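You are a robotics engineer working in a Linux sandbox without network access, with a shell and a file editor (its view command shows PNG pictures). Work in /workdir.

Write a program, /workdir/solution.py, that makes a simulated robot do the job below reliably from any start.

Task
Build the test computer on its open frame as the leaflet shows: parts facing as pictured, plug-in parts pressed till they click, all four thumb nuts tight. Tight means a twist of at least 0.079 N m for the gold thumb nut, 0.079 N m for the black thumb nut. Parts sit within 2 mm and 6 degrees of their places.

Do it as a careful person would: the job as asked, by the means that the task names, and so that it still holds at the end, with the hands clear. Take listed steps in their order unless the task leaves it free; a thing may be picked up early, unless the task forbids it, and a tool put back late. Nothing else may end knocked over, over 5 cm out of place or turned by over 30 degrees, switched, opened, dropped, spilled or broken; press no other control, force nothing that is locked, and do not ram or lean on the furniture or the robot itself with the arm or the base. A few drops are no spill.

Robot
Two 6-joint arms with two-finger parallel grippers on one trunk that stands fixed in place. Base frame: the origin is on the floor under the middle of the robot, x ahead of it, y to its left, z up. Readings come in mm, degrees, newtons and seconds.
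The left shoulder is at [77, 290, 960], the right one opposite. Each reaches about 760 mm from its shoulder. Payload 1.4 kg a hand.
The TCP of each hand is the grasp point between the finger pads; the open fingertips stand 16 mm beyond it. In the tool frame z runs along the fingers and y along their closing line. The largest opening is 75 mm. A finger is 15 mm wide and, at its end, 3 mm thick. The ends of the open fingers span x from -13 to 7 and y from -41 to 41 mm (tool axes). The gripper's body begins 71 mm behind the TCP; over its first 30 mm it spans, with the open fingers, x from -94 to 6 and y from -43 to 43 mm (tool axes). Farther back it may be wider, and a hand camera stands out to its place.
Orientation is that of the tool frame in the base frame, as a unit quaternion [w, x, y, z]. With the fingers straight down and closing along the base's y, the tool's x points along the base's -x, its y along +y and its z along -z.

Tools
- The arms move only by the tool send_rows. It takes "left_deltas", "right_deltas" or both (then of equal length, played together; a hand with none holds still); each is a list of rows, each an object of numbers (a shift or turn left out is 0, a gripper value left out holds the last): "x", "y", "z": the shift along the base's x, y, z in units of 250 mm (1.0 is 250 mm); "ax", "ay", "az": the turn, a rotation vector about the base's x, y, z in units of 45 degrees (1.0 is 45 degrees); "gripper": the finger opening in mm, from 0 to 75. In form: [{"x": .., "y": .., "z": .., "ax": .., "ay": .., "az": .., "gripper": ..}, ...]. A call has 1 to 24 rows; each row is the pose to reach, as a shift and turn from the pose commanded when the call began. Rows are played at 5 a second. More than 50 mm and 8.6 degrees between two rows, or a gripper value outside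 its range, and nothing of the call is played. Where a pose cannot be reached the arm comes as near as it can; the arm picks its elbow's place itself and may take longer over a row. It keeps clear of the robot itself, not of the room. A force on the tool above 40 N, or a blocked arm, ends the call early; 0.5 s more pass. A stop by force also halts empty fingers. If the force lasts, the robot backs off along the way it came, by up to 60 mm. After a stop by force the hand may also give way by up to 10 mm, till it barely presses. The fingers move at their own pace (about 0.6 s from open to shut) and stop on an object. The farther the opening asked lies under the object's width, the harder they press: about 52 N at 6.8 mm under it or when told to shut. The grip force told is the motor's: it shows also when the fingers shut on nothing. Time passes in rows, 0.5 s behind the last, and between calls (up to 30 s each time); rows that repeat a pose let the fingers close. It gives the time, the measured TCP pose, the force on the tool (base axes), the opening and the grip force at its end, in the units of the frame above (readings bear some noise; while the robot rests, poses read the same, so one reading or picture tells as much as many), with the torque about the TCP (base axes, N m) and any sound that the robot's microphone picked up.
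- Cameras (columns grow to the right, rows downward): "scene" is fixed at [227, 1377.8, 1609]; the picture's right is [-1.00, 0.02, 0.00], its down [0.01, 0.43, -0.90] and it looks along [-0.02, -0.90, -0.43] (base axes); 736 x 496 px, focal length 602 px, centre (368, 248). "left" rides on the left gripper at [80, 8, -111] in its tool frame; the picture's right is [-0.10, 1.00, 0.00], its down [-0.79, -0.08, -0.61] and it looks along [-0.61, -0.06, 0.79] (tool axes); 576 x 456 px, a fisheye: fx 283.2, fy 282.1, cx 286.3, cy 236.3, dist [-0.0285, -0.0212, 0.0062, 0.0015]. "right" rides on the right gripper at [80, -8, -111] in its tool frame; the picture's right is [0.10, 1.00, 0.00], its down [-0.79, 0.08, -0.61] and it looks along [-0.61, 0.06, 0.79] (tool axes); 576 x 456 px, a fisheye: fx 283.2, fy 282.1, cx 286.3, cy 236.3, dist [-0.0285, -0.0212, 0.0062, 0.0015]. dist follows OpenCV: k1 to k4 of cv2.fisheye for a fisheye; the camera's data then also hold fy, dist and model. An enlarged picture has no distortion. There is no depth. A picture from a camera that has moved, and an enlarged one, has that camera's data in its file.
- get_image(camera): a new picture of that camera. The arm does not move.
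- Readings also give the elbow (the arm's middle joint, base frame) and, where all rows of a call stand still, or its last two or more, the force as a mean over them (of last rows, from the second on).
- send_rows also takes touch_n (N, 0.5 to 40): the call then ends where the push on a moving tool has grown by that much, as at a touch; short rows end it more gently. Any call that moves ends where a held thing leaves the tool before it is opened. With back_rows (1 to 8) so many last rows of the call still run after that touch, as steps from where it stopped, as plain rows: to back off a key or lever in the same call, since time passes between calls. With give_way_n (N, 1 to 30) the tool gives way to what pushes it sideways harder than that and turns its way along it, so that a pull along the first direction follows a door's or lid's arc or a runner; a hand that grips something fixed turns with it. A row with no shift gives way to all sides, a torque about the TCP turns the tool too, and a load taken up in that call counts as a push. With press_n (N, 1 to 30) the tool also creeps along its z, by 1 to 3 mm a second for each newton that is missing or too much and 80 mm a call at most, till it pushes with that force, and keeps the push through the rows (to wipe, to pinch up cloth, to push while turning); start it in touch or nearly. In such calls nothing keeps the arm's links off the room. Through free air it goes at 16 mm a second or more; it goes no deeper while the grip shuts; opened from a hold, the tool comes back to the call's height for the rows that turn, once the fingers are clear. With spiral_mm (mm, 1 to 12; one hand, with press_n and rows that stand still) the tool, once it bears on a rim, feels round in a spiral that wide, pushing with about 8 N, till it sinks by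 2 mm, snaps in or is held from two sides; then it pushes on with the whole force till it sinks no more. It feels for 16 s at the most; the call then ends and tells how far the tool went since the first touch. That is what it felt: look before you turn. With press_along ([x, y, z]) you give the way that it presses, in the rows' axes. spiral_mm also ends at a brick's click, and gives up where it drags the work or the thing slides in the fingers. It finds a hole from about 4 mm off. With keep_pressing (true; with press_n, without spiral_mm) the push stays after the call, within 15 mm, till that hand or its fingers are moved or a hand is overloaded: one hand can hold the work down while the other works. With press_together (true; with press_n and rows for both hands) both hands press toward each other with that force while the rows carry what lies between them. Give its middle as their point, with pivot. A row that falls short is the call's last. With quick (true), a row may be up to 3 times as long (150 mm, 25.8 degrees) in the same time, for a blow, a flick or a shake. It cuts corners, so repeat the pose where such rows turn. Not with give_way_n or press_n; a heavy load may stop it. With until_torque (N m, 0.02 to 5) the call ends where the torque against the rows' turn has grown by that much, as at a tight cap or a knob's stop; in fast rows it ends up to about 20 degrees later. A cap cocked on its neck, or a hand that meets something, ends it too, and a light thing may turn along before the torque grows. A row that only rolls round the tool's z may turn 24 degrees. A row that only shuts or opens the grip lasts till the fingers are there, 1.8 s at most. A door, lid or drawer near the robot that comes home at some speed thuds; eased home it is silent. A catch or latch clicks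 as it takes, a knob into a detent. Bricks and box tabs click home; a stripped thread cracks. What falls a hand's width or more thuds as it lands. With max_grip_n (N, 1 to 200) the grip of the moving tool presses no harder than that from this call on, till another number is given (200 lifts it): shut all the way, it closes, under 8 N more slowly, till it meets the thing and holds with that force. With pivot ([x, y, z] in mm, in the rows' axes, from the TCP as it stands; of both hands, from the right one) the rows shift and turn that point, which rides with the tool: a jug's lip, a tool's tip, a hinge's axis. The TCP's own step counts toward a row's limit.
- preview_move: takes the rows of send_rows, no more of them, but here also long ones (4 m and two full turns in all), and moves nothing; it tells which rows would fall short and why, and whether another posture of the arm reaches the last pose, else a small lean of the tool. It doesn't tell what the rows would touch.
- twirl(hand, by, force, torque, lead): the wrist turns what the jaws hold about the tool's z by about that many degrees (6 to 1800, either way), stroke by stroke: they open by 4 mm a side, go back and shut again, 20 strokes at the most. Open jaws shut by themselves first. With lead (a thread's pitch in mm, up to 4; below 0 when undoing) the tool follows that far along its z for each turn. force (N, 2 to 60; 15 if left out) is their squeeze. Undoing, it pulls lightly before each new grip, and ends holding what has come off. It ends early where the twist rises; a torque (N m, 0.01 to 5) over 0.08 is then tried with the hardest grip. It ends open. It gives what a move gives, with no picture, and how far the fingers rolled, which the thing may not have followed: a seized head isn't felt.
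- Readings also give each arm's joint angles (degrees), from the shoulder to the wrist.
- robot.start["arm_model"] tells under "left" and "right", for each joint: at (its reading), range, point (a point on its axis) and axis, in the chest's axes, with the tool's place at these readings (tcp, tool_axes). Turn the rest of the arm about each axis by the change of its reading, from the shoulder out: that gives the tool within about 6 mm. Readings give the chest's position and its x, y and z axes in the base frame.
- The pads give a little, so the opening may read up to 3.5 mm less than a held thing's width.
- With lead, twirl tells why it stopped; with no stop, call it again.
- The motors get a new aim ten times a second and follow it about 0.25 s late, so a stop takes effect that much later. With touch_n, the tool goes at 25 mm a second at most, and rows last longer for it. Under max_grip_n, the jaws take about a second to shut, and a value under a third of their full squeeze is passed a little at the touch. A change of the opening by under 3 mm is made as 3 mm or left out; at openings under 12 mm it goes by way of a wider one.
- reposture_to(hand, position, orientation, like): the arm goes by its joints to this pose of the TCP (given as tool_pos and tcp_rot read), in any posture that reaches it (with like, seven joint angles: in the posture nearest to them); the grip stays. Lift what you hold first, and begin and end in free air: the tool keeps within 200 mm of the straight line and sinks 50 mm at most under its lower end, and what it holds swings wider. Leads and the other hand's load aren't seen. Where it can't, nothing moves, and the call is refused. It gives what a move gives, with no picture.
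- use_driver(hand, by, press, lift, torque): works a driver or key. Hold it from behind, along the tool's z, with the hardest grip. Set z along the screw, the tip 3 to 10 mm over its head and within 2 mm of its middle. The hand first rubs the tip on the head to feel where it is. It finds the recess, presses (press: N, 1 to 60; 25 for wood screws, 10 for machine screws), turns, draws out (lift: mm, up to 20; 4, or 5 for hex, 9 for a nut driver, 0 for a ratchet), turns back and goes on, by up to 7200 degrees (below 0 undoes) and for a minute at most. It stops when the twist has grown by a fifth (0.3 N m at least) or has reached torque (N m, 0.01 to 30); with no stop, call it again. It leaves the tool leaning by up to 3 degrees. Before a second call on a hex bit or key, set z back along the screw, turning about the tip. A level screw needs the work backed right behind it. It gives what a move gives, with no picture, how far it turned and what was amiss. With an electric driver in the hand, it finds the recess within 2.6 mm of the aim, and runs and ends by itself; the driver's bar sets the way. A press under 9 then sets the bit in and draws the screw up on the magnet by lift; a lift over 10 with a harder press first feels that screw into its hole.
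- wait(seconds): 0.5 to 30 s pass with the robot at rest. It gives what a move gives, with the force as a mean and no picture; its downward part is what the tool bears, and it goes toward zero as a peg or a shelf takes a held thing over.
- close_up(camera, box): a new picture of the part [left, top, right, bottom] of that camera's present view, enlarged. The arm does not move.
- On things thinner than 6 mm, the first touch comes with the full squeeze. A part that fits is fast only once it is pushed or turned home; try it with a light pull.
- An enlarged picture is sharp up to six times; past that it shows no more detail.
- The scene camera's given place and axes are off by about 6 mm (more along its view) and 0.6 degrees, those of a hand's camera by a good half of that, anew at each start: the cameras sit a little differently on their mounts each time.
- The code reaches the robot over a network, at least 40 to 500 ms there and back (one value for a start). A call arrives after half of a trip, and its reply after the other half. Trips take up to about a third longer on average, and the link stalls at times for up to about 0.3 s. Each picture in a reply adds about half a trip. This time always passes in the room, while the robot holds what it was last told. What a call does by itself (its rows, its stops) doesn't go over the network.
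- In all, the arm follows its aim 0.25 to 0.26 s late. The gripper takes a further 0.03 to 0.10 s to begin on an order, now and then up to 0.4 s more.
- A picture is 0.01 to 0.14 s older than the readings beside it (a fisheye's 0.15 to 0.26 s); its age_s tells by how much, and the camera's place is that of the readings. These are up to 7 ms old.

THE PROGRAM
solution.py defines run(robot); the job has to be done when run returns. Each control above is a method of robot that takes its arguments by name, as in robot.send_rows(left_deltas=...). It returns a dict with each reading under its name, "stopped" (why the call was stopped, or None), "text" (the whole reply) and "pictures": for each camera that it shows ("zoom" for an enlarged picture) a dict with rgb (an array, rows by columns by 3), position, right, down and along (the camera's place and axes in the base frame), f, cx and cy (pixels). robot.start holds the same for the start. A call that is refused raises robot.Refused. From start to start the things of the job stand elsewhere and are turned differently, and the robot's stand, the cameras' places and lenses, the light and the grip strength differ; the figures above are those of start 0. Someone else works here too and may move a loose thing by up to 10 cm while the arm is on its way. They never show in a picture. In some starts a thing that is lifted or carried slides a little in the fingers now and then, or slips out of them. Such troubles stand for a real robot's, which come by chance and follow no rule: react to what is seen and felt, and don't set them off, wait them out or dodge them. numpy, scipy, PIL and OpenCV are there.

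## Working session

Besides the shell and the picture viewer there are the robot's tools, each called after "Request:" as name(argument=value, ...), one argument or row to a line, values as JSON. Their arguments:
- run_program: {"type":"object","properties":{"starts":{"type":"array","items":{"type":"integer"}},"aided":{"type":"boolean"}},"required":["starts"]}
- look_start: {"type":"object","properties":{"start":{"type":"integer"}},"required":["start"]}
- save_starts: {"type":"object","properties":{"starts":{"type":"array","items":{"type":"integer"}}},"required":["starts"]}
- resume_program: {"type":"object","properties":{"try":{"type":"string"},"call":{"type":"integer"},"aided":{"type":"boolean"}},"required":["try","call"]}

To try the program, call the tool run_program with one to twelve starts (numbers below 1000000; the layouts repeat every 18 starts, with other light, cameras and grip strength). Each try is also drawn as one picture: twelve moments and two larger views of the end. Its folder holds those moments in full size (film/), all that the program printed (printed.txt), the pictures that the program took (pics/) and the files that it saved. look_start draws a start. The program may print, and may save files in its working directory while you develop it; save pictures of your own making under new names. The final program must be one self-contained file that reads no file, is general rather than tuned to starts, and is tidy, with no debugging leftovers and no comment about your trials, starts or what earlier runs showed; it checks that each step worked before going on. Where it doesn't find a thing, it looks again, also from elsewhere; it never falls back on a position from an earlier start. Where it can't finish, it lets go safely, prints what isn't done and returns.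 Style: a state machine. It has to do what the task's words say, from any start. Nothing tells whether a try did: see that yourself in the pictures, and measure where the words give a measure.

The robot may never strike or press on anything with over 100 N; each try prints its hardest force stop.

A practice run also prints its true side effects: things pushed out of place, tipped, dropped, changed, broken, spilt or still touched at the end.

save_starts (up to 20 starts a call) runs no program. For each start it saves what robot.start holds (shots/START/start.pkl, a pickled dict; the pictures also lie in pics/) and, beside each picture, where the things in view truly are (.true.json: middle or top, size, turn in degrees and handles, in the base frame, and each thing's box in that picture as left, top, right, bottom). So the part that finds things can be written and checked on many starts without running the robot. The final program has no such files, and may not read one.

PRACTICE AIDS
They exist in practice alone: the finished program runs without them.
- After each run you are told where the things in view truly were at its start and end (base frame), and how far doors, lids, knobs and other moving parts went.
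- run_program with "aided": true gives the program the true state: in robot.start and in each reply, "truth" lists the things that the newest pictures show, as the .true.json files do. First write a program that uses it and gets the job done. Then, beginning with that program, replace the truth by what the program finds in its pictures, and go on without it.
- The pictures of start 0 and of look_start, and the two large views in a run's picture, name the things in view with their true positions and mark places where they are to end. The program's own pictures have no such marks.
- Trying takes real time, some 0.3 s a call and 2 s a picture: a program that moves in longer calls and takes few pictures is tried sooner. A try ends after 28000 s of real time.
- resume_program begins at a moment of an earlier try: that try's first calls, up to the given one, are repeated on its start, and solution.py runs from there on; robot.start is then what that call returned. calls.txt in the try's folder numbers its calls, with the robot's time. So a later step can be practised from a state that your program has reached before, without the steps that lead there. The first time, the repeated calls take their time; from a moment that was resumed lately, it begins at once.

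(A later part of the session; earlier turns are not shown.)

```bash
cd /workdir; cat /tmp/top.txt | grep -vE " 0.0 +0.[0-9] " | head -30; for r in 051_start27 051_start34; do echo "=== $r"; grep -E "^Trouble|GIVING|^coax|Not |checkpoint.*(check|deliver) " runs/$r/printed.txt | cut -c1-150; done
```

```text
%Cpu(s):  7.1 us,  1.0 sy,  0.0 ni, 91.6 id,  0.0 wa,  0.0 hi,  0.1 si,  0.2 st 
MiB Mem :   3984.7 total,   3254.8 free,    609.9 used,    365.4 buff/cache     
MiB Swap:      0.0 total,      0.0 free,      0.0 used.   3374.8 avail Mem 

  PID USER      PR  NI    VIRT    RES    SHR S  %CPU  %MEM     TIME+ COMMAND
14827 agent     20   0  541628 157732  57708 S   7.2   3.9   0:14.72 python3.13
14823 agent     20   0  541444 157268  57436 S   6.6   3.9   0:15.23 python3.13
  438 root      20   0   36872  18804   5644 S   0.8   0.5   6:29.49 python3.13
    1 root      10 -10   72188  18360  10076 S   0.6   0.4   2:46.12 process_a+
14818 agent     20   0   20192  16516   8796 S   0.6   0.4   0:00.27 python3.13
%Cpu(s): 17.2 us,  1.2 sy,  0.0 ni, 80.8 id,  0.0 wa,  0.0 hi,  0.2 si,  0.6 st 
MiB Mem :   3984.7 total,   3216.4 free,    630.1 used,    383.6 buff/cache     
MiB Swap:      0.0 total,      0.0 free,      0.0 used.   3354.6 avail Mem 

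  PID USER      PR  NI    VIRT    RES    SHR S  %CPU  %MEM     TIME+ COMMAND
14827 agent     20   0  559040 175144  57708 S  19.4   4.3   0:19.35 python3.13
14823 agent     20   0  541672 157496  57436 R  14.2   3.9   0:20.53 python3.13
    1 root      10 -10   72096  18308  10076 S   1.0   0.4   2:46.38 process_a+
  438 root      20   0   36872  18804   5644 S   1.0   0.5   6:29.88 python3.13
14824 agent     20   0   20272  16648   8784 S   0.6   0.4   0:00.45 python3.13
%Cpu(s): 46.8 us,  1.3 sy,  0.0 ni, 50.5 id,  0.0 wa,  0.0 hi,  0.1 si,  1.3 st 
MiB Mem :   3984.7 total,   3233.2 free,    604.7 used,    392.2 buff/cache     
MiB Swap:      0.0 total,      0.0 free,      0.0 used.   3380.0 avail Mem 

  PID USER      PR  NI    VIRT    RES    SHR S  %CPU  %MEM     TIME+ COMMAND
14823 agent     20   0  545060 161072  57556 S  79.7   3.9   0:36.94 python3.13
14827 agent     20   0  561128 177792  58024 S  14.2   4.4   0:28.27 python3.13
  438 root      20   0   36872  18804   5644 S   1.0   0.5   6:30.27 python3.13
    1 root      10 -10   71488  17724  10076 S   0.6   0.4   2:46.56 process_a+
 9660 root      20   0       0      0      0 I   0.6   0.0   0:53.98 kdamond.0
=== 051_start27
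== checkpoint 78 deliver heat sink t=118 real=173
Trouble in 'pick': the fingers shut to 28 mm on the button
== checkpoint 120 deliver button t=211 real=265
== checkpoint 208 deliver mainboard t=404 real=465
== checkpoint 228 check mainboard t=447 real=528
== checkpoint 242 deliver gold nut t=478 real=559
== checkpoint 314 check gold nut t=666 real=885
== checkpoint 326 deliver gold nut t=690 real=909
== checkpoint 366 check gold nut t=820 real=1126
== checkpoint 378 deliver processor t=847 real=1150
== checkpoint 388 check processor t=869 real=1193
== checkpoint 399 deliver contact frame t=890 real=1215
== checkpoint 411 check contact frame t=919 real=1262
== checkpoint 422 deliver heat sink t=941 real=1283
== checkpoint 437 check heat sink t=976 real=1347
== checkpoint 450 check heat sink t=1002 real=1382
== checkpoint 460 deliver black nut t=1022 real=1403
== checkpoint 514 check black nut t=1178 real=1711
== checkpoint 525 deliver black nut t=1202 real=1736
== checkpoint 575 check black nut t=1359 real=2065
== checkpoint 605 deliver power module t=1431 real=2138
== checkpoint 627 check power module t=1480 real=2277
== checkpoint 640 deliver memory t=1515 real=2321
== checkpoint 661 check memory t=1572 real=2447
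== checkpoint 679 check memory t=1610 real=2508
== checkpoint 692 deliver memory t=1643 real=2544
== checkpoint 710 check memory t=1691 real=2632
Trouble in 'check': the memory does not sit right
coax memory drag left -43.61 0.0 [-18.64  32.05   0.  ] [494.92 164.91 763.17]
Trouble in 'pick': the fingers shut to 19 mm on the memory
== checkpoint 753 deliver memory t=1786 real=2741
== checkpoint 773 check memory t=1832 real=2843
== checkpoint 790 check memory t=1867 real=2894
== checkpoint 816 deliver cooler t=1945 real=2987
== checkpoint 832 check cooler t=1989 real=3064
== checkpoint 848 check cooler t=2024 real=3119
coax fan drag right -34.41 0.0 [ 29.94 -14.7    0.  ] [ 735.  -290.   754.6]
coax fan drag right -27.47 0.0 [ 21.5  -11.86   0.  ] [ 735.   -295.    754.56]
coax fan drag right -26.42 0.0 [ 19.35 -11.23   0.  ] [ 735.   -295.    754.61]
coax fan drag right -24.16 0.0 [22.07 -9.34  0.  ] [ 740.   -295.    754.65]
coax fan drag right -22.49 0.0 [18.78 -8.85  0.  ] [ 740.   -295.    754.72]
coax fan drag right -21.97 0.0 [17.85 -8.67  0.  ] [ 740.   -295.    754.81]
coax fan drag right -23.38 0.0 [ 22.12 -23.87   0.  ] [ 745.   -310.    754.85]
coax fan drag right -28.07 0.0 [ 20.31 -22.56   0.  ] [ 745.  -310.   754.8]
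coax fan drag right -29.05 0.0 [ 21.42 -27.3    0.  ] [ 745.   -315.    754.86]
coax fan drag right -23.59 0.0 [ 22.57 -22.01   0.  ] [ 745.   -310.    754.81]
coax fan drag right -28.16 0.0 [ 19.33 -25.81   0.  ] [ 745.   -315.    755.04]
coax fan drag right -27.86 0.0 [ 19.61 -24.15   0.  ] [ 745. -315.  755.]
coax fan drag right -28.16 0.0 [ 20.52 -24.15   0.  ] [ 745. -315.  755.]
coax fan drag right -27.92 0.0 [ 20.82 -22.64   0.  ] [ 745.   -315.    754.98]
coax fan drag right -26.33 0.0 [ 17.17 -21.07   0.  ] [ 745.   -315.    754.77]
coax fan drag right -25.59 0.0 [ 16.3  -19.46   0.  ] [ 745.   -315.    754.82]
coax fan drag right -25.26 0.0 [ 15.61 -19.14   0.  ] [ 745.   -315.    754.86]
coax fan drag right -24.83 0.0 [ 14.56 -18.96   0.  ] [ 745.   -315.    754.91]
coax fan drag right -24.83 0.0 [  8.19 -22.22   0.  ] [ 740.   -320.    754.84]
== checkpoint 1070 deliver card t=2546 real=3637
coax fan drag right -45.42 0.0 [  2.34 -79.87   0.  ] [ 735.   -380.    754.86]
coax fan drag right -34.56 0.0 [  9.2  -28.98   0.  ] [ 740.   -325.    754.34]
coax fan drag right -35.51 0.0 [  8.01 -32.17   0.  ] [ 740.   -335.    754.55]
coax fan drag right -46.36 54.0 [  2.35 -68.47   0.  ] [ 735.   -380.    754.65]
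Trouble in 'make_room': the fan cannot be got hold of
Trouble in 'make_room': the fan cannot be got hold of
Trouble in 'make_room': the fan cannot be got hold of
Trouble in 'make_room': the fan cannot be got hold of
Trouble in 'make_room': the fan cannot be got hold of
!!!! GIVING UP fan
== checkpoint 1151 deliver button t=2756 real=3831
== checkpoint 1167 check button t=2796 real=3891
== checkpoint 1194 deliver drive t=2883 real=4012
Trouble in 'deliver': the left arm was stopped: out of reach
== checkpoint 1220 deliver drive t=2941 real=4130
Trouble in 'deliver': the left arm was stopped: out of reach
== checkpoint 1252 deliver drive t=3028 real=4278
== checkpoint 1285 deliver drive t=3130 real=4413
== checkpoint 1304 check drive t=3172 real=4494
== checkpoint 1346 deliver card t=3287 real=4637
== checkpoint 1362 check card t=3329 real=4720
== checkpoint 1377 check card t=3364 real=4762
== checkpoint 1390 check card t=3393 real=4806
== checkpoint 1403 check card t=3420 real=4849
Trouble in 'check': the card does not sit right
coax card drag left -44.28 0.0 [ 71.42 -40.83   0.  ] [663.21  17.75 766.32]
coax card drag left -43.11 0.0 [ 65.06 -35.49   0.  ] [657.79  24.8  766.05]
coax card drag left -32.84 0.0 [23.91 -9.18  0.  ] [617.37  49.68 765.81]
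coax card drag left -44.02 0.0 [ 70.61 -38.61   0.  ] [663.05  20.03 765.72]
coax card drag right -33.58 0.0 [ 25.38 -19.7    0.  ] [622.32  34.17 758.57]
coax card drag right -34.47 0.0 [ 25.35 -22.15   0.  ] [622.18  33.73 759.54]
coax card drag left -31.96 0.0 [ 22.73 -11.51   0.  ] [617.5   42.67 760.61]
coax card drag left -33.58 0.0 [ 24.21 -12.47   0.  ] [617.87  48.03 765.35]
coax card drag left -43.1 0.0 [ 65.12 -35.28   0.  ] [657.98  23.14 765.35]
=== 051_start34
== checkpoint 73 deliver gold nut t=99 real=142
== checkpoint 91 deliver black nut t=149 real=199
== checkpoint 110 deliver black nut t=198 real=252
== checkpoint 127 deliver button t=236 real=293
== checkpoint 150 deliver heat sink t=294 real=351
== checkpoint 216 deliver mainboard t=442 real=505
== checkpoint 228 check mainboard t=468 real=543
== checkpoint 239 deliver gold nut t=499 real=583
Trouble in 'tighten': the left arm was stopped: stopped in row 11 (left hand): the held thing left the tool; the commanded pose is now the measured on
Trouble in 'tighten': the left arm was stopped: stopped in row 8 (left hand): the held thing left the tool; the commanded pose is now the measured one
Trouble in 'tighten': the left arm was stopped: stopped in row 11 (left hand): the held thing left the tool; the commanded pose is now the measured on
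Trouble in 'tighten': the left arm was stopped: stopped in row 8 (left hand): the held thing left the tool; the commanded pose is now the measured one
Trouble in 'tighten': the left arm was stopped: stopped in row 8 (left hand): the held thing left the tool; the commanded pose is now the measured one
!!!! GIVING UP gold nut
== checkpoint 349 deliver gold nut t=784 real=955
== checkpoint 395 check gold nut t=923 real=1183
== checkpoint 407 deliver processor t=948 real=1207
== checkpoint 419 check processor t=975 real=1244
Trouble in 'check': the processor does not sit right
Trouble in 'pick': the fingers shut to 52 mm on the processor
== checkpoint 446 deliver processor t=1022 real=1291
Trouble in 'deliver': the left arm was stopped: out of reach
== checkpoint 485 deliver processor t=1101 real=1394
== checkpoint 496 check processor t=1121 real=1422
== checkpoint 509 deliver contact frame t=1148 real=1447
== checkpoint 521 check contact frame t=1174 real=1485
== checkpoint 549 deliver heat sink t=1241 real=1552
Trouble in 'deliver': the left arm was stopped: stopped in row 6 (left hand): the held thing left the tool; the commanded pose is now the measured one
== checkpoint 592 deliver heat sink t=1337 real=1699
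== checkpoint 609 check heat sink t=1375 real=1775
== checkpoint 630 check heat sink t=1423 real=1835
== checkpoint 646 check heat sink t=1453 real=1879
== checkpoint 662 check heat sink t=1481 real=1923
== checkpoint 672 deliver black nut t=1502 real=1946
== checkpoint 715 check black nut t=1644 real=2212
== checkpoint 729 deliver black nut t=1679 real=2253
== checkpoint 774 check black nut t=1828 real=2539
== checkpoint 805 deliver power module t=1899 real=2611
== checkpoint 823 check power module t=1940 real=2712
== checkpoint 842 check power module t=1979 real=2779
== checkpoint 869 deliver memory t=2045 real=2857
== checkpoint 889 check memory t=2088 real=2934
== checkpoint 918 deliver memory t=2158 real=3019
== checkpoint 937 check memory t=2200 real=3097
== checkpoint 955 check memory t=2235 real=3153
== checkpoint 982 deliver cooler t=2309 real=3244
== checkpoint 996 check cooler t=2338 real=3299
== checkpoint 1010 check cooler t=2367 real=3339
== checkpoint 1037 deliver fan t=2446 real=3440
== checkpoint 1048 check fan t=2481 real=3488
== checkpoint 1063 check fan t=2518 real=3531
== checkpoint 1073 deliver button t=2540 real=3550
Trouble in 'deliver': the left arm was stopped: stopped in row 7 (left hand): the held thing left the tool; the commanded pose is now the measured one
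Trouble in 'search': no button is to be seen
Trouble in 'search': no button is to be seen
Trouble in 'search': no button is to be seen
Trouble in 'search': no button is to be seen
!!!! GIVING UP button
== checkpoint 1279 deliver drive t=3049 real=4094
== checkpoint 1297 check drive t=3091 real=4161
== checkpoint 1337 deliver card t=3195 real=4286
== checkpoint 1357 check card t=3245 real=4383
== checkpoint 1376 check card t=3290 real=4465
== checkpoint 1394 check card t=3323 real=4532
== checkpoint 1411 check card t=3357 real=4591
Not sure: the card is down in its socket, but no click was heard
```

View /workdir/runs/051_start27/film.png

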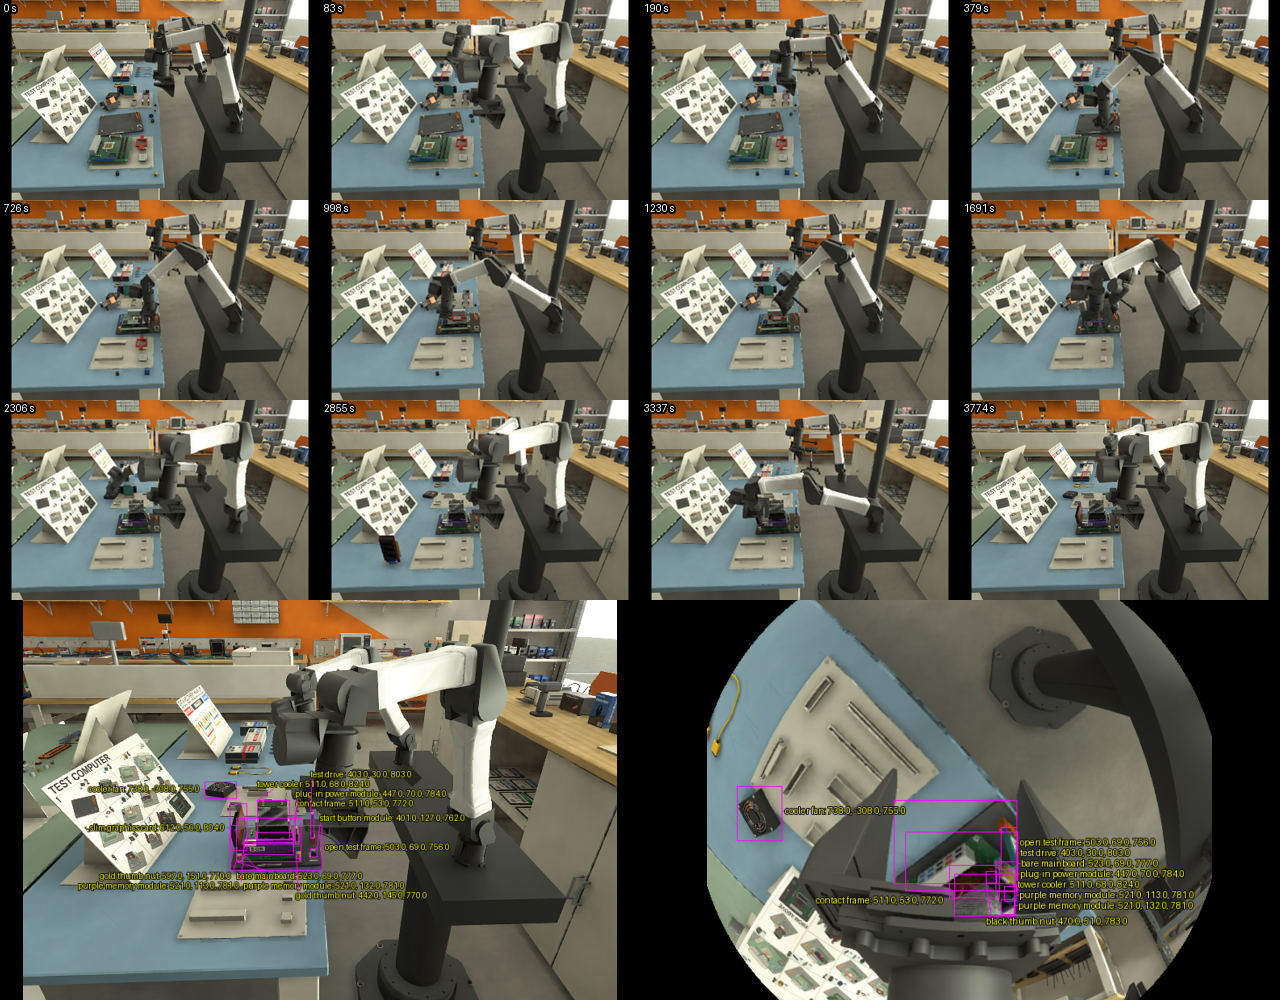

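```bash
cd /workdir; cat p.sh; awk '/checkpoint 692 /,/checkpoint 773 /' runs/051_start27/printed.txt | cut -c1-170
```

```text
#!/bin/bash
# p.sh NNN [from-line] : printed log without good measurements
for d in runs/$1*; do echo "#### $d"; grep -v " meas .* ok \|^ \[" $d/printed.txt | tail -n +${2:-1} | cut -c1-${W:-140}; done
== checkpoint 692 deliver memory t=1643 real=2544
witness [ -5.4   32.21  83.46  58.44  65.21 -80.89]
190 meas frame         ok  q0.58 s0.60 c0.57 n243 su0.7 tw[ 0.  -0.2 -0.3 -0.1  0.  -0.1] @[495.6  73.1 739.8]
191 meas memory        ok  q0.58 s0.59 c0.57 n84 su0.5 tw[-0.2  0.1 -0.   0.3 -0.3  0.2] @[512.  136.7 789.2]
192 meas frame         ok  q0.51 s0.47 c0.55 n147 su1.1 tw[ 1.2  0.1  0.7 -0.1 -0.1  0.1] @[496.9  73.4 740.8]
193 meas memory        ok  q0.74 s0.76 c0.73 n612 su2.7 tw[-1.8 -2.  -0.5  0.1 -0.1 -0.3] @[510.2 134.8 788.7]
194 meas frame         ok  q0.56 s0.53 c0.59 n210 su1.7 tw[ 0.   0.8  0.1  0.1 -0.   0. ] @[495.7  74.1 740.2]
195 meas memory        ok  q0.56 s0.56 c0.55 n84 su0.8 tw[ 0.1 -0.   0.   0.1  0.2  0.1] @[514.4 136.9 774. ]
196 meas frame         ok  q0.59 s0.58 c0.59 n165 su1.0 tw[ 0.   0.4 -0.   0.  -0.   0.1] @[495.8  73.9 740.1]
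197 meas memory        ok  q0.72 s0.75 c0.70 n593 su0.7 tw[ 0.3 -0.5 -0.4  0.1 -0.2 -0.1] @[514.6 136.4 773.6]
hover [0.5 1.2] 10.28 11.05 [ 0.02  0.26 -0.18  0.3  -0.08  0.17]
hover [ 2.59 -1.83] 5.92 6.87 [ 0.   -0.07 -0.08 -0.54 -0.01 -0.48]
hover [-0.7   0.27] 10.09 10.21 [ 0.02 -0.06  0.48 -0.42  0.08  0.1 ]
lower [0.59 0.83] [4.62 5.34] [0.  0.6 0.5] 
bear 4.0 [ 1.13 -1.3 ] [-0.31  1.03] [-0.2 -0.2  2.9] 
lower [ 0.8  -0.25] [0.67 1.6 ] [-1.1 -1.   3.2] 
bear 6.0 [ 0.2  -1.87] [-0.76 -0.62] [-0.5 -0.7  5.7] 
bear 11.84 [ 0.45 -5.04] [-5.57 -3.64] [ 0.8  0.9 12.1] 
== checkpoint 710 check memory t=1691 real=2632
198 meas frame         ok  q0.58 s0.55 c0.61 n261 su1.4 tw[-0.1 -0.8  0.1 -0.1  0.1 -0.1] @[495.5  72.6 740.2]
199 meas memory        ok  q0.62 s0.67 c0.57 n268 su1.3 tw[ 0.3 -0.4  0.5  0.4  0.7  0.2] @[513.3 137.  765.5]
200 meas frame         ok  q0.52 s0.52 c0.52 n189 su1.0 tw[-0.1  0.4  0.1  0.  -0.   0.1] @[495.6  74.  740.2]
201 meas memory*       ok  q0.74 s0.81 c0.67 n430 su1.6 tw[ 0.3 -4.4 -2.6 -0.7 -0.7 -0.2] @[513.6 132.6 763. ]
inspect [4.53 0.23] -0.09 -0.01
Trouble in 'check': the memory does not sit right
== checkpoint 713 recover memory t=1692 real=2637
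choose memory
== checkpoint 715 coax memory t=1701 real=2641
coax memory drag left -43.61 0.0 [-18.64  32.05   0.  ] [494.92 164.91 763.17]
== checkpoint 715 drag memory t=1701 real=2642
202 meas memory        ok  q0.71 s0.74 c0.68 n454 su2.1 tw[-0.3  2.7 -0.8  1.  -0.   0.1] @[513.3 135.9 762.4]
dragged [-18.64  32.05   0.  ] [-49.09  48.23 -24.73] [ 0.7 -0.5 -0.5]
203 meas memory        BAD q0.26 s0.43 c0.15 n639 su2.8 tw[-15.2  16.   -0.6  -1.1   0.1  -0.2] @[479.7 180.6 762.5]
== checkpoint 726 search memory t=1727 real=2682
guess memory 0.61 [498.82 136.1  804.99]
guess memory 0.69 [504.46 137.1  803.13]
   cand [(0.63, 19), (0.51, 3), (0.43, 80)] 1.37 0.38 0.47
204 iden memory        ok  q0.63 s0.63 c0.63 n315 su1.4 tw[ 0.9 -1.5 -4.5 -6.1  0.6  1.8] @[499.9 135.7 783.1]
choose memory pick left 8.35 20.4 [-0.08  0.02 -1.  ] [500.03 135.67 783.44]
== checkpoint 730 pick memory t=1735 real=2692
205 meas memory*       ok  q0.62 s0.64 c0.61 n461 su1.5 tw[ 0.2  1.  -5.5 -1.  -3.2 -0.6] @[501.1 136.5 777.7]
206 meas memory        ok  q0.50 s0.55 c0.46 n388 su1.2 tw[ 0.4  0.5 -0.4 -0.  -0.4 -0.2] @[501.6 136.9 777.6]
close_on miss [ 0.59 -0.8  -0.96]
close_on miss [-1.06 -0.85 -0.61]
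gripped 0.0 7.0
Trouble in 'pick': the fingers shut to 19 mm on the memory
== checkpoint 739 recover memory t=1759 real=2711
== checkpoint 741 review memory t=1763 real=2714
207 meas memory        ok  q0.57 s0.51 c0.64 n432 su4.9 tw[ 5.5  3.7  0.2  0.2 -1.7 -4.4] @[507.5 140.9 777.6]
choose memory pick left 10.54 20.4 [ 0.01  0.   -1.  ] [504.9  138.77 776.5 ]
== checkpoint 745 pick memory t=1768 real=2720
208 meas memory        ok  q0.59 s0.62 c0.55 n339 su2.8 tw[-2.  -1.5 -0.8 -0.4 -0.   3.4] @[502.9 136.9 775.7]
209 meas memory        ok  q0.49 s0.49 c0.49 n362 su0.7 tw[-0.4  0.1 -0.3  0.1 -0.1 -0. ] @[503.6 137.6 775.7]
close_on miss [-0.55  0.15 -0.15]
gripped 6.1 7.0
choose memory deliver left 6.06 12.4 [ 0.25  0.01 -0.97] [513.21 137.42 763.22]
== checkpoint 753 deliver memory t=1786 real=2741
witness [ 28.8   41.84  68.1   50.52  71.66 -44.04]
210 meas frame         ok  q0.51 s0.54 c0.49 n216 su1.2 tw[-0.5 -0.1  0.1  0.1 -0.  -0.2] @[495.2  73.7 740.2]
211 meas memory        ok  q0.50 s0.50 c0.50 n274 su3.0 tw[-2.2  0.3 -1.2  0.1 -2.7 -0.3] @[512.9 138.  786.4]
212 meas frame         ok  q0.53 s0.54 c0.53 n261 su1.1 tw[-0.  -0.1  0.7  0.1 -0.1  0.1] @[495.6  73.5 740.9]
213 meas memory*       ok  q0.74 s0.73 c0.74 n362 su2.2 tw[  7.7   0.6  -5.5   1.4 -13.2   0.7] @[524.5 138.9 781.4]
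214 meas frame         ok  q0.59 s0.58 c0.59 n185 su1.0 tw[-0.3  0.3  0.2  0.1 -0.   0. ] @[495.2  73.9 740.3]
215 meas memory        ok  q0.51 s0.58 c0.45 n254 su0.9 tw[-0.2 -0.1  0.2 -0.5 -0.2 -0.2] @[511.6 136.9 770.1]
216 meas frame         ok  q0.55 s0.52 c0.58 n257 su0.6 tw[-0.  -0.1 -0.   0.  -0.   0. ] @[495.4  73.5 740.1]
217 meas memory        ok  q0.63 s0.60 c0.67 n265 su0.3 tw[ 0.2  0.1 -0.3  0.   0.2  0.1] @[511.8 137.  769.6]
hover [ 0.97 -1.17] 6.06 6.68 [-0.07 -0.19 -0.09 -0.03 -0.08  0.24]
hover [0.13 1.19] 10.38 11.03 [ 0.06  0.23  0.03  0.05  0.01 -0.06]
hover [ 0.22 -1.02] 6.94 7.62 [ 0.04 -0.16 -0.02 -0.04  0.21  0.16]
lower [-1.19 -0.16] [2.47 2.87] [-0.1 -0.2  0. ] 
lower [-1.06 -0.02] [1.57 1.98] [ 0.8 -1.4  3.5] 
bear 6.0 [-0.73 -0.88] [0.87 1.53] [ 0.5 -0.4  3.6] 
bear 12.0 [-1.24 -1.96] [-1.24 -0.06] [-0.4 -0.1 10.1] 
bear 18.0 [-1.81 -3.3 ] [-3.37 -1.4 ] [ 0.7  0.2 16.5] 
bear 23.0 [-1.79 -4.26] [-5.71 -2.96] [ 1.6 -1.2 21.9] 
bear 27.0 [-1.47 -6.05] [-8.55 -4.76] [ 3.3  0.1 25.8] 
== checkpoint 773 check memory t=1832 real=2843
```

```bash
cd /workdir; cat src/f_arm.py
```

```text
# ---------------------------------------------------------------------- arms

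class Trouble(Exception):
    """A step did not go as it should."""


class Arm:
    """One arm. Poses given to it are true ones: it allows for calibration, friction, load and soft joints."""

    STIFFNESS = np.array([80.0, 80.0, 80.0, 10.0, 10.0, 10.0]) * 1000 * np.pi / 180
    LAG = np.array([0.25, 0.75, 0.6, 0.55, 0.45, 0.33])
    RUN_UP = np.array([0.35, 0.8, 0.8, 0.8, 0.7, 0.7])
    PACE = np.array([0.2, 0.12, 0.12, 0.16, 0.2, 1.0])

    def __init__(self, robot, side, belief):
        self.robot, self.side, self.chain = robot, side, Chain(side)
        self.posture, self.clicks = Posture(np.zeros(6), np.zeros(6)), 0
        self.note(robot.start)
        self.aim = self.posture.q.copy()
        self.lens = View(robot.start["pictures"][side])
        self.calibration = Calibration(self.chain, inverse(self.chain.tool(self.aim)) @ self.lens.read, belief)
        self.leads = np.array([-self.LAG, self.LAG])
        self.resting = self.chain.joints(pose((350, 430 * self.chain.mirror, 1000), hand_axes(10 * self.chain.mirror, 8)))
        self.goal, self.load, self.gain, self.oriented, self.watching = self.aim.copy(), None, np.ones(3), False, False

    @property
    def tool(self):
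        return self.calibration.tool(self.posture)

    @property
    def eye(self):
        return self.calibration.eye(self.posture)

    def note(self, reply):
        w, x, y, z = reply[self.side + "_tcp_rot"]
        self.posture.q = self.chain.joints(pose(reply[self.side + "_tool_pos"], Rotation.from_quat((x, y, z, w)).as_matrix()))
        self.opening, self.force = reply[self.side + "_gripper_width"], np.array(reply[self.side + "_ft_force"])
        self.moment = np.array(reply[self.side + "_moment"])
        self.reply, self.heard = reply, " ".join(line for line in reply["text"].splitlines() if line.startswith("heard"))
        self.clicks += "click" in self.heard or "snap" in self.heard

    def picture(self, box=None):
        if box is None:
            picture = self.robot.get_image(camera=self.side)["pictures"][self.side]
        else:
            picture = self.robot.close_up(camera=self.side, box=[float(edge) for edge in box])["pictures"]["zoom"]
        view = View(picture, gain=self.gain)
        self.posture.q = self.chain.joints(view.read @ inverse(self.calibration.mount))
        self.calibration.wander(1.0)
        view.eye = self.eye
        return view

    def yielding(self, q, force, point):
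        """Degrees that the joints give way to a force at a point in the tool frame."""
        points, hinges, tool = self.chain.links(q)
        return (np.cross(apply(tool, point) - points, force) * hinges).sum(1) / self.STIFFNESS

    def command(self, q, way):
        """The joint command under which the arm stops at q when it comes from a given side."""
        aim = q + self.leads.mean(0) + way * (self.leads[1] - self.leads[0]) / 2
        if self.load is not None:
            aim = aim + self.yielding(q, UP * self.load.kind.weight, apply(self.load.local, self.load.kind.centre))
        return aim

    def play(self, aims, opening=None, **options):
        """Sends joint commands as rows."""
        aims = [np.clip(aim, np.maximum(JOINT_LOW, (-180, -180, 16, -180, -180, -180)) + 0.1, JOINT_HIGH - 0.1) for aim in aims]
        longest = np.array([46.0, 8.2]) * (3 if options.get("quick") else 1)
        tools = [self.chain.tool(aim) for aim in (self.aim, *aims)]
        counts = [math.floor((gap(a, b) / longest).max()) + 1 for a, b in zip(tools, tools[1:])]
        aims = [aim for a, b, count in zip([self.aim, *aims], aims, counts) for aim in np.linspace(a, b, count + 1)[1:]]
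        while aims:
            part, aims, start = aims[:24], aims[24:], self.chain.tool(self.aim)
            steps = [np.r_[(tool[:3, 3] - start[:3, 3]) / 250, turn_of(tool[:3, :3] @ start[:3, :3].T) / 45]
                     for tool in map(self.chain.tool, part)]
            rows = [dict(zip(("x", "y", "z", "ax", "ay", "az"), map(float, step))) for step in steps]
            if opening is not None:
                rows[0]["gripper"] = opening
            self.note(self.robot.send_rows(**{self.side + "_deltas": rows}, **options))
            self.calibration.wander(np.abs(part[-1] - self.aim).max())
            for aim in part:
                self.posture.trend = np.clip(self.posture.trend + (aim - self.aim) / self.LAG, -1, 1)
                self.aim = aim
            if self.reply["stopped"] or "out of reach" in self.reply["text"]:
                reason = self.reply["stopped"] or "out of reach"
                self.relax()
                raise Trouble(f"the {self.side} arm was stopped: {reason}")

    def relax(self):
        """Makes the present pose the commanded one."""
        self.aim, self.goal = self.posture.q.copy(), self.posture.q.copy()
        tool = self.chain.tool(self.aim)
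        x, y, z, w = Rotation.from_matrix(tool[:3, :3]).as_quat()
        self.note(self.robot.reposture_to(hand=self.side, position=tool[:3, 3].tolist(), orientation=[w, x, y, z]))

    def timed(self, aims, speed):
        """Rows along a string of commands that start and end gently. speed: millimetres a row at the most."""
        aims = np.array([self.aim, *aims])
        shares = np.linspace(0, 1, 9)[1:, None]
        fine = np.vstack([aims[:1], *(a + shares * (b - a) for a, b in zip(aims, aims[1:]))])
        tools = [self.chain.tool(q) for q in fine]
        steps = np.c_[[gap(a, b) for a, b in zip(tools, tools[1:])], np.abs(np.diff(fine, axis=0))]
        limits = np.r_[speed, min(7.5, speed / 3), np.maximum(speed * self.PACE, 1.5)]
        clock = np.cumsum(np.r_[0.0, (steps / limits).max(1) + 1e-9])
        count = math.ceil(clock[-1]) + 2
        pace = np.minimum(np.minimum(np.arange(1, count + 1), np.arange(count, 0, -1)), 3.0)
        pace = np.full(count, 1.0) if count < 5 else pace
        while clock[-1] * pace.max() / pace.sum() > 1.0:
            pace = np.insert(pace, len(pace) // 2, pace.max())
        moments = np.cumsum(pace) / pace.sum() * clock[-1]
        rows = np.stack([np.interp(moments, clock, joint) for joint in fine.T], 1)
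        return [*rows, rows[-1]]

    def commands(self, path):
        """Commands for a string of joint positions, each leading in the direction in which the joint moves."""
        aims, way, last = [], self.posture.trend, self.goal
        for q in path:
            way = np.clip(way + (q - last) / 0.1, -1, 1)
            aims.append(self.command(q, way))
            last = q
        return aims

    def follow(self, path, speed=40.0):
        rows = self.timed(self.commands(path), speed)
        self.play(rows + rows[-1:] * 2 * (speed > 20))
        self.goal = path[-1]

    def line(self, start, end):
        """Joint positions along the straight way between two poses."""
        count = math.ceil(max(gap(start, end)) / 8) + 1
        path = [self.calibration.exact(blend(start, end, share)) for share in np.linspace(0, 1, count + 1)[1:]]
        return [within_range(q) for q in path]

    def slide(self, tool, speed=12.0):
        self.follow(self.line(self.tool, tool), speed)

    def approach(self, tool, back):
        """Comes to a pose from a little way back, with every joint running up from a known side."""
        start = within_range(self.calibration.exact(shifted(tool, back)))
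        step = self.calibration.exact(tool) - start
        way = np.where(np.abs(step) > 0.15, np.sign(step), (1, 1, 1, 1, 1, self.chain.mirror))
        q = self.calibration.exact(tool, way)
        behind = q - way * np.maximum(np.abs(step), self.RUN_UP)
        first, second, last = self.command(behind, -way), self.command(behind, way), self.command(q, way)
        count = max(4, math.ceil(norm(back) / 6))
        rows = self.timed([first], 15.0) + [second + (last - second) * share for share in np.linspace(0, 1, count + 1)]
        self.play([*rows, last])
        self.goal = q
        if (self.tool - tool)[:3, 3] @ unit(back) < 2.5:
            self.learn_leads(q, (way > 0).astype(int))

    def learn_leads(self, q, side):
        effect = self.chain.jacobian(q) * np.repeat((1.0, 2.5), 3)[:, None]
        miss = np.clip(np.linalg.solve(effect.T @ effect + 0.8 * np.eye(6), effect.T @ effect @ (q - self.posture.q)), -1, 1)
        self.leads[side, np.arange(6)] += 0.5 * miss
        self.leads[1 - side, np.arange(6)] += 0.2 * miss
        self.leads = np.clip(self.leads, [-2.4 * self.LAG, 0 * self.LAG], [0 * self.LAG, 2.4 * self.LAG])

    def strength(self, q, point):
        """The hardest downward push at a point in the tool frame that the soft joints allow."""
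        far, wide = gap(self.chain.tool(q), self.chain.tool(q + self.yielding(q, -20.0 * UP, point)))
        return 20.0 * min(112.0 / far, 18.5 / wide)

    def push(self, tool, force, point, rows=5):
        """Aims at a pose and leans toward it with a force that acts at a point in the tool frame."""
        q = self.calibration.exact(tool)
        aim = self.command(q, np.zeros(6)) + self.yielding(q, force, point)
        far, wide = gap(self.chain.tool(self.aim), self.chain.tool(aim))
        rows = max(rows, math.ceil(max(far / 30, wide / 5)))
        self.play([self.aim + (aim - self.aim) * share for share in (*np.linspace(0, 1, rows + 1)[1:], 1.0)])
        self.goal = self.posture.q.copy()

    def lean_on(self, way, point):
        """Carries a push on to the hardest that the robot's own pressing gives, and lets it off."""
        q = self.posture.q
        creep = apply(self.chain.tool(q + self.yielding(q, way, point)) - self.chain.tool(q), point)
        self.play([self.aim] * 10, press_n=min(34.0 * unit(creep) @ way, 30.0), press_along=unit(creep).tolist())
        trace("leant", self.force, self.heard)
        self.relax()

    def haul(self, path, force, point):
        """Moves along joint positions against a force."""
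        forces = np.broadcast_to(force, (len(path), 3))
        aims = [aim + self.yielding(q, load, point) for aim, q, load in zip(self.commands(path), path, forces)]
        self.play(self.timed(aims, 6.0))
        self.goal = self.posture.q.copy()

    def stir(self, tool, radius, force, point):
        """Presses down at a pose while going round it in ever smaller circles."""
        angles = np.radians(np.arange(0, 22 * 50, 50))
        ways = np.c_[np.cos(angles), np.sin(angles), 0 * angles]
        sizes = np.linspace(1.0, 0.25, len(ways))
        path = [self.calibration.exact(shifted(tool, radius * size * way)) for size, way in zip(sizes, ways)]
        forces = [force * (0.25 * size * np.cross(UP, way) - UP) for size, way in zip(sizes, ways)]
        aims = [aim + self.yielding(q, load, point) for aim, q, load in zip(self.commands(path), path, forces)]
        q = self.calibration.exact(tool)
        self.play([*aims, *[self.command(q, np.zeros(6)) + self.yielding(q, -force * UP, point)] * 2])
        self.goal = self.posture.q.copy()

    def spin(self, tool, angle, step, force=np.zeros(3), middle=None, opening=None):
        """Turns the hand from a pose about a vertical axis, by so many degrees a row, after setting the fingers."""
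        count, middle = math.ceil(abs(angle) / step), tool[:3, 3] if middle is None else middle
        shares = np.r_[0.5, np.arange(1.5, count + 1), count + 1] / (count + 1)
        path = [self.calibration.exact(turned_about(tool, middle, rz(angle * share))) for share in shares]
        aims = [aim + self.yielding(q, force, np.zeros(3)) for aim, q in zip(self.commands(path), path)]
        self.play([self.aim] * (opening is not None) + [*aims, aims[-1]], opening, quick=step > 7)
        self.goal = path[-1]

    def grip(self, opening):
        self.note(self.robot.send_rows(**{self.side + "_deltas": [{"gripper": float(np.clip(opening, 0, 75))}] * 2}))


def within_range(q):
    """The nearest joint position that the arm can take. An overstretched one is drawn in without turning the hand."""
    short = max(21.0 - q[2], 0.0)
    back = min(short, 7.2) / 2
    return np.clip(q + (0, -back, short, back - short, 0, 0), JOINT_LOW, JOINT_HIGH)
```

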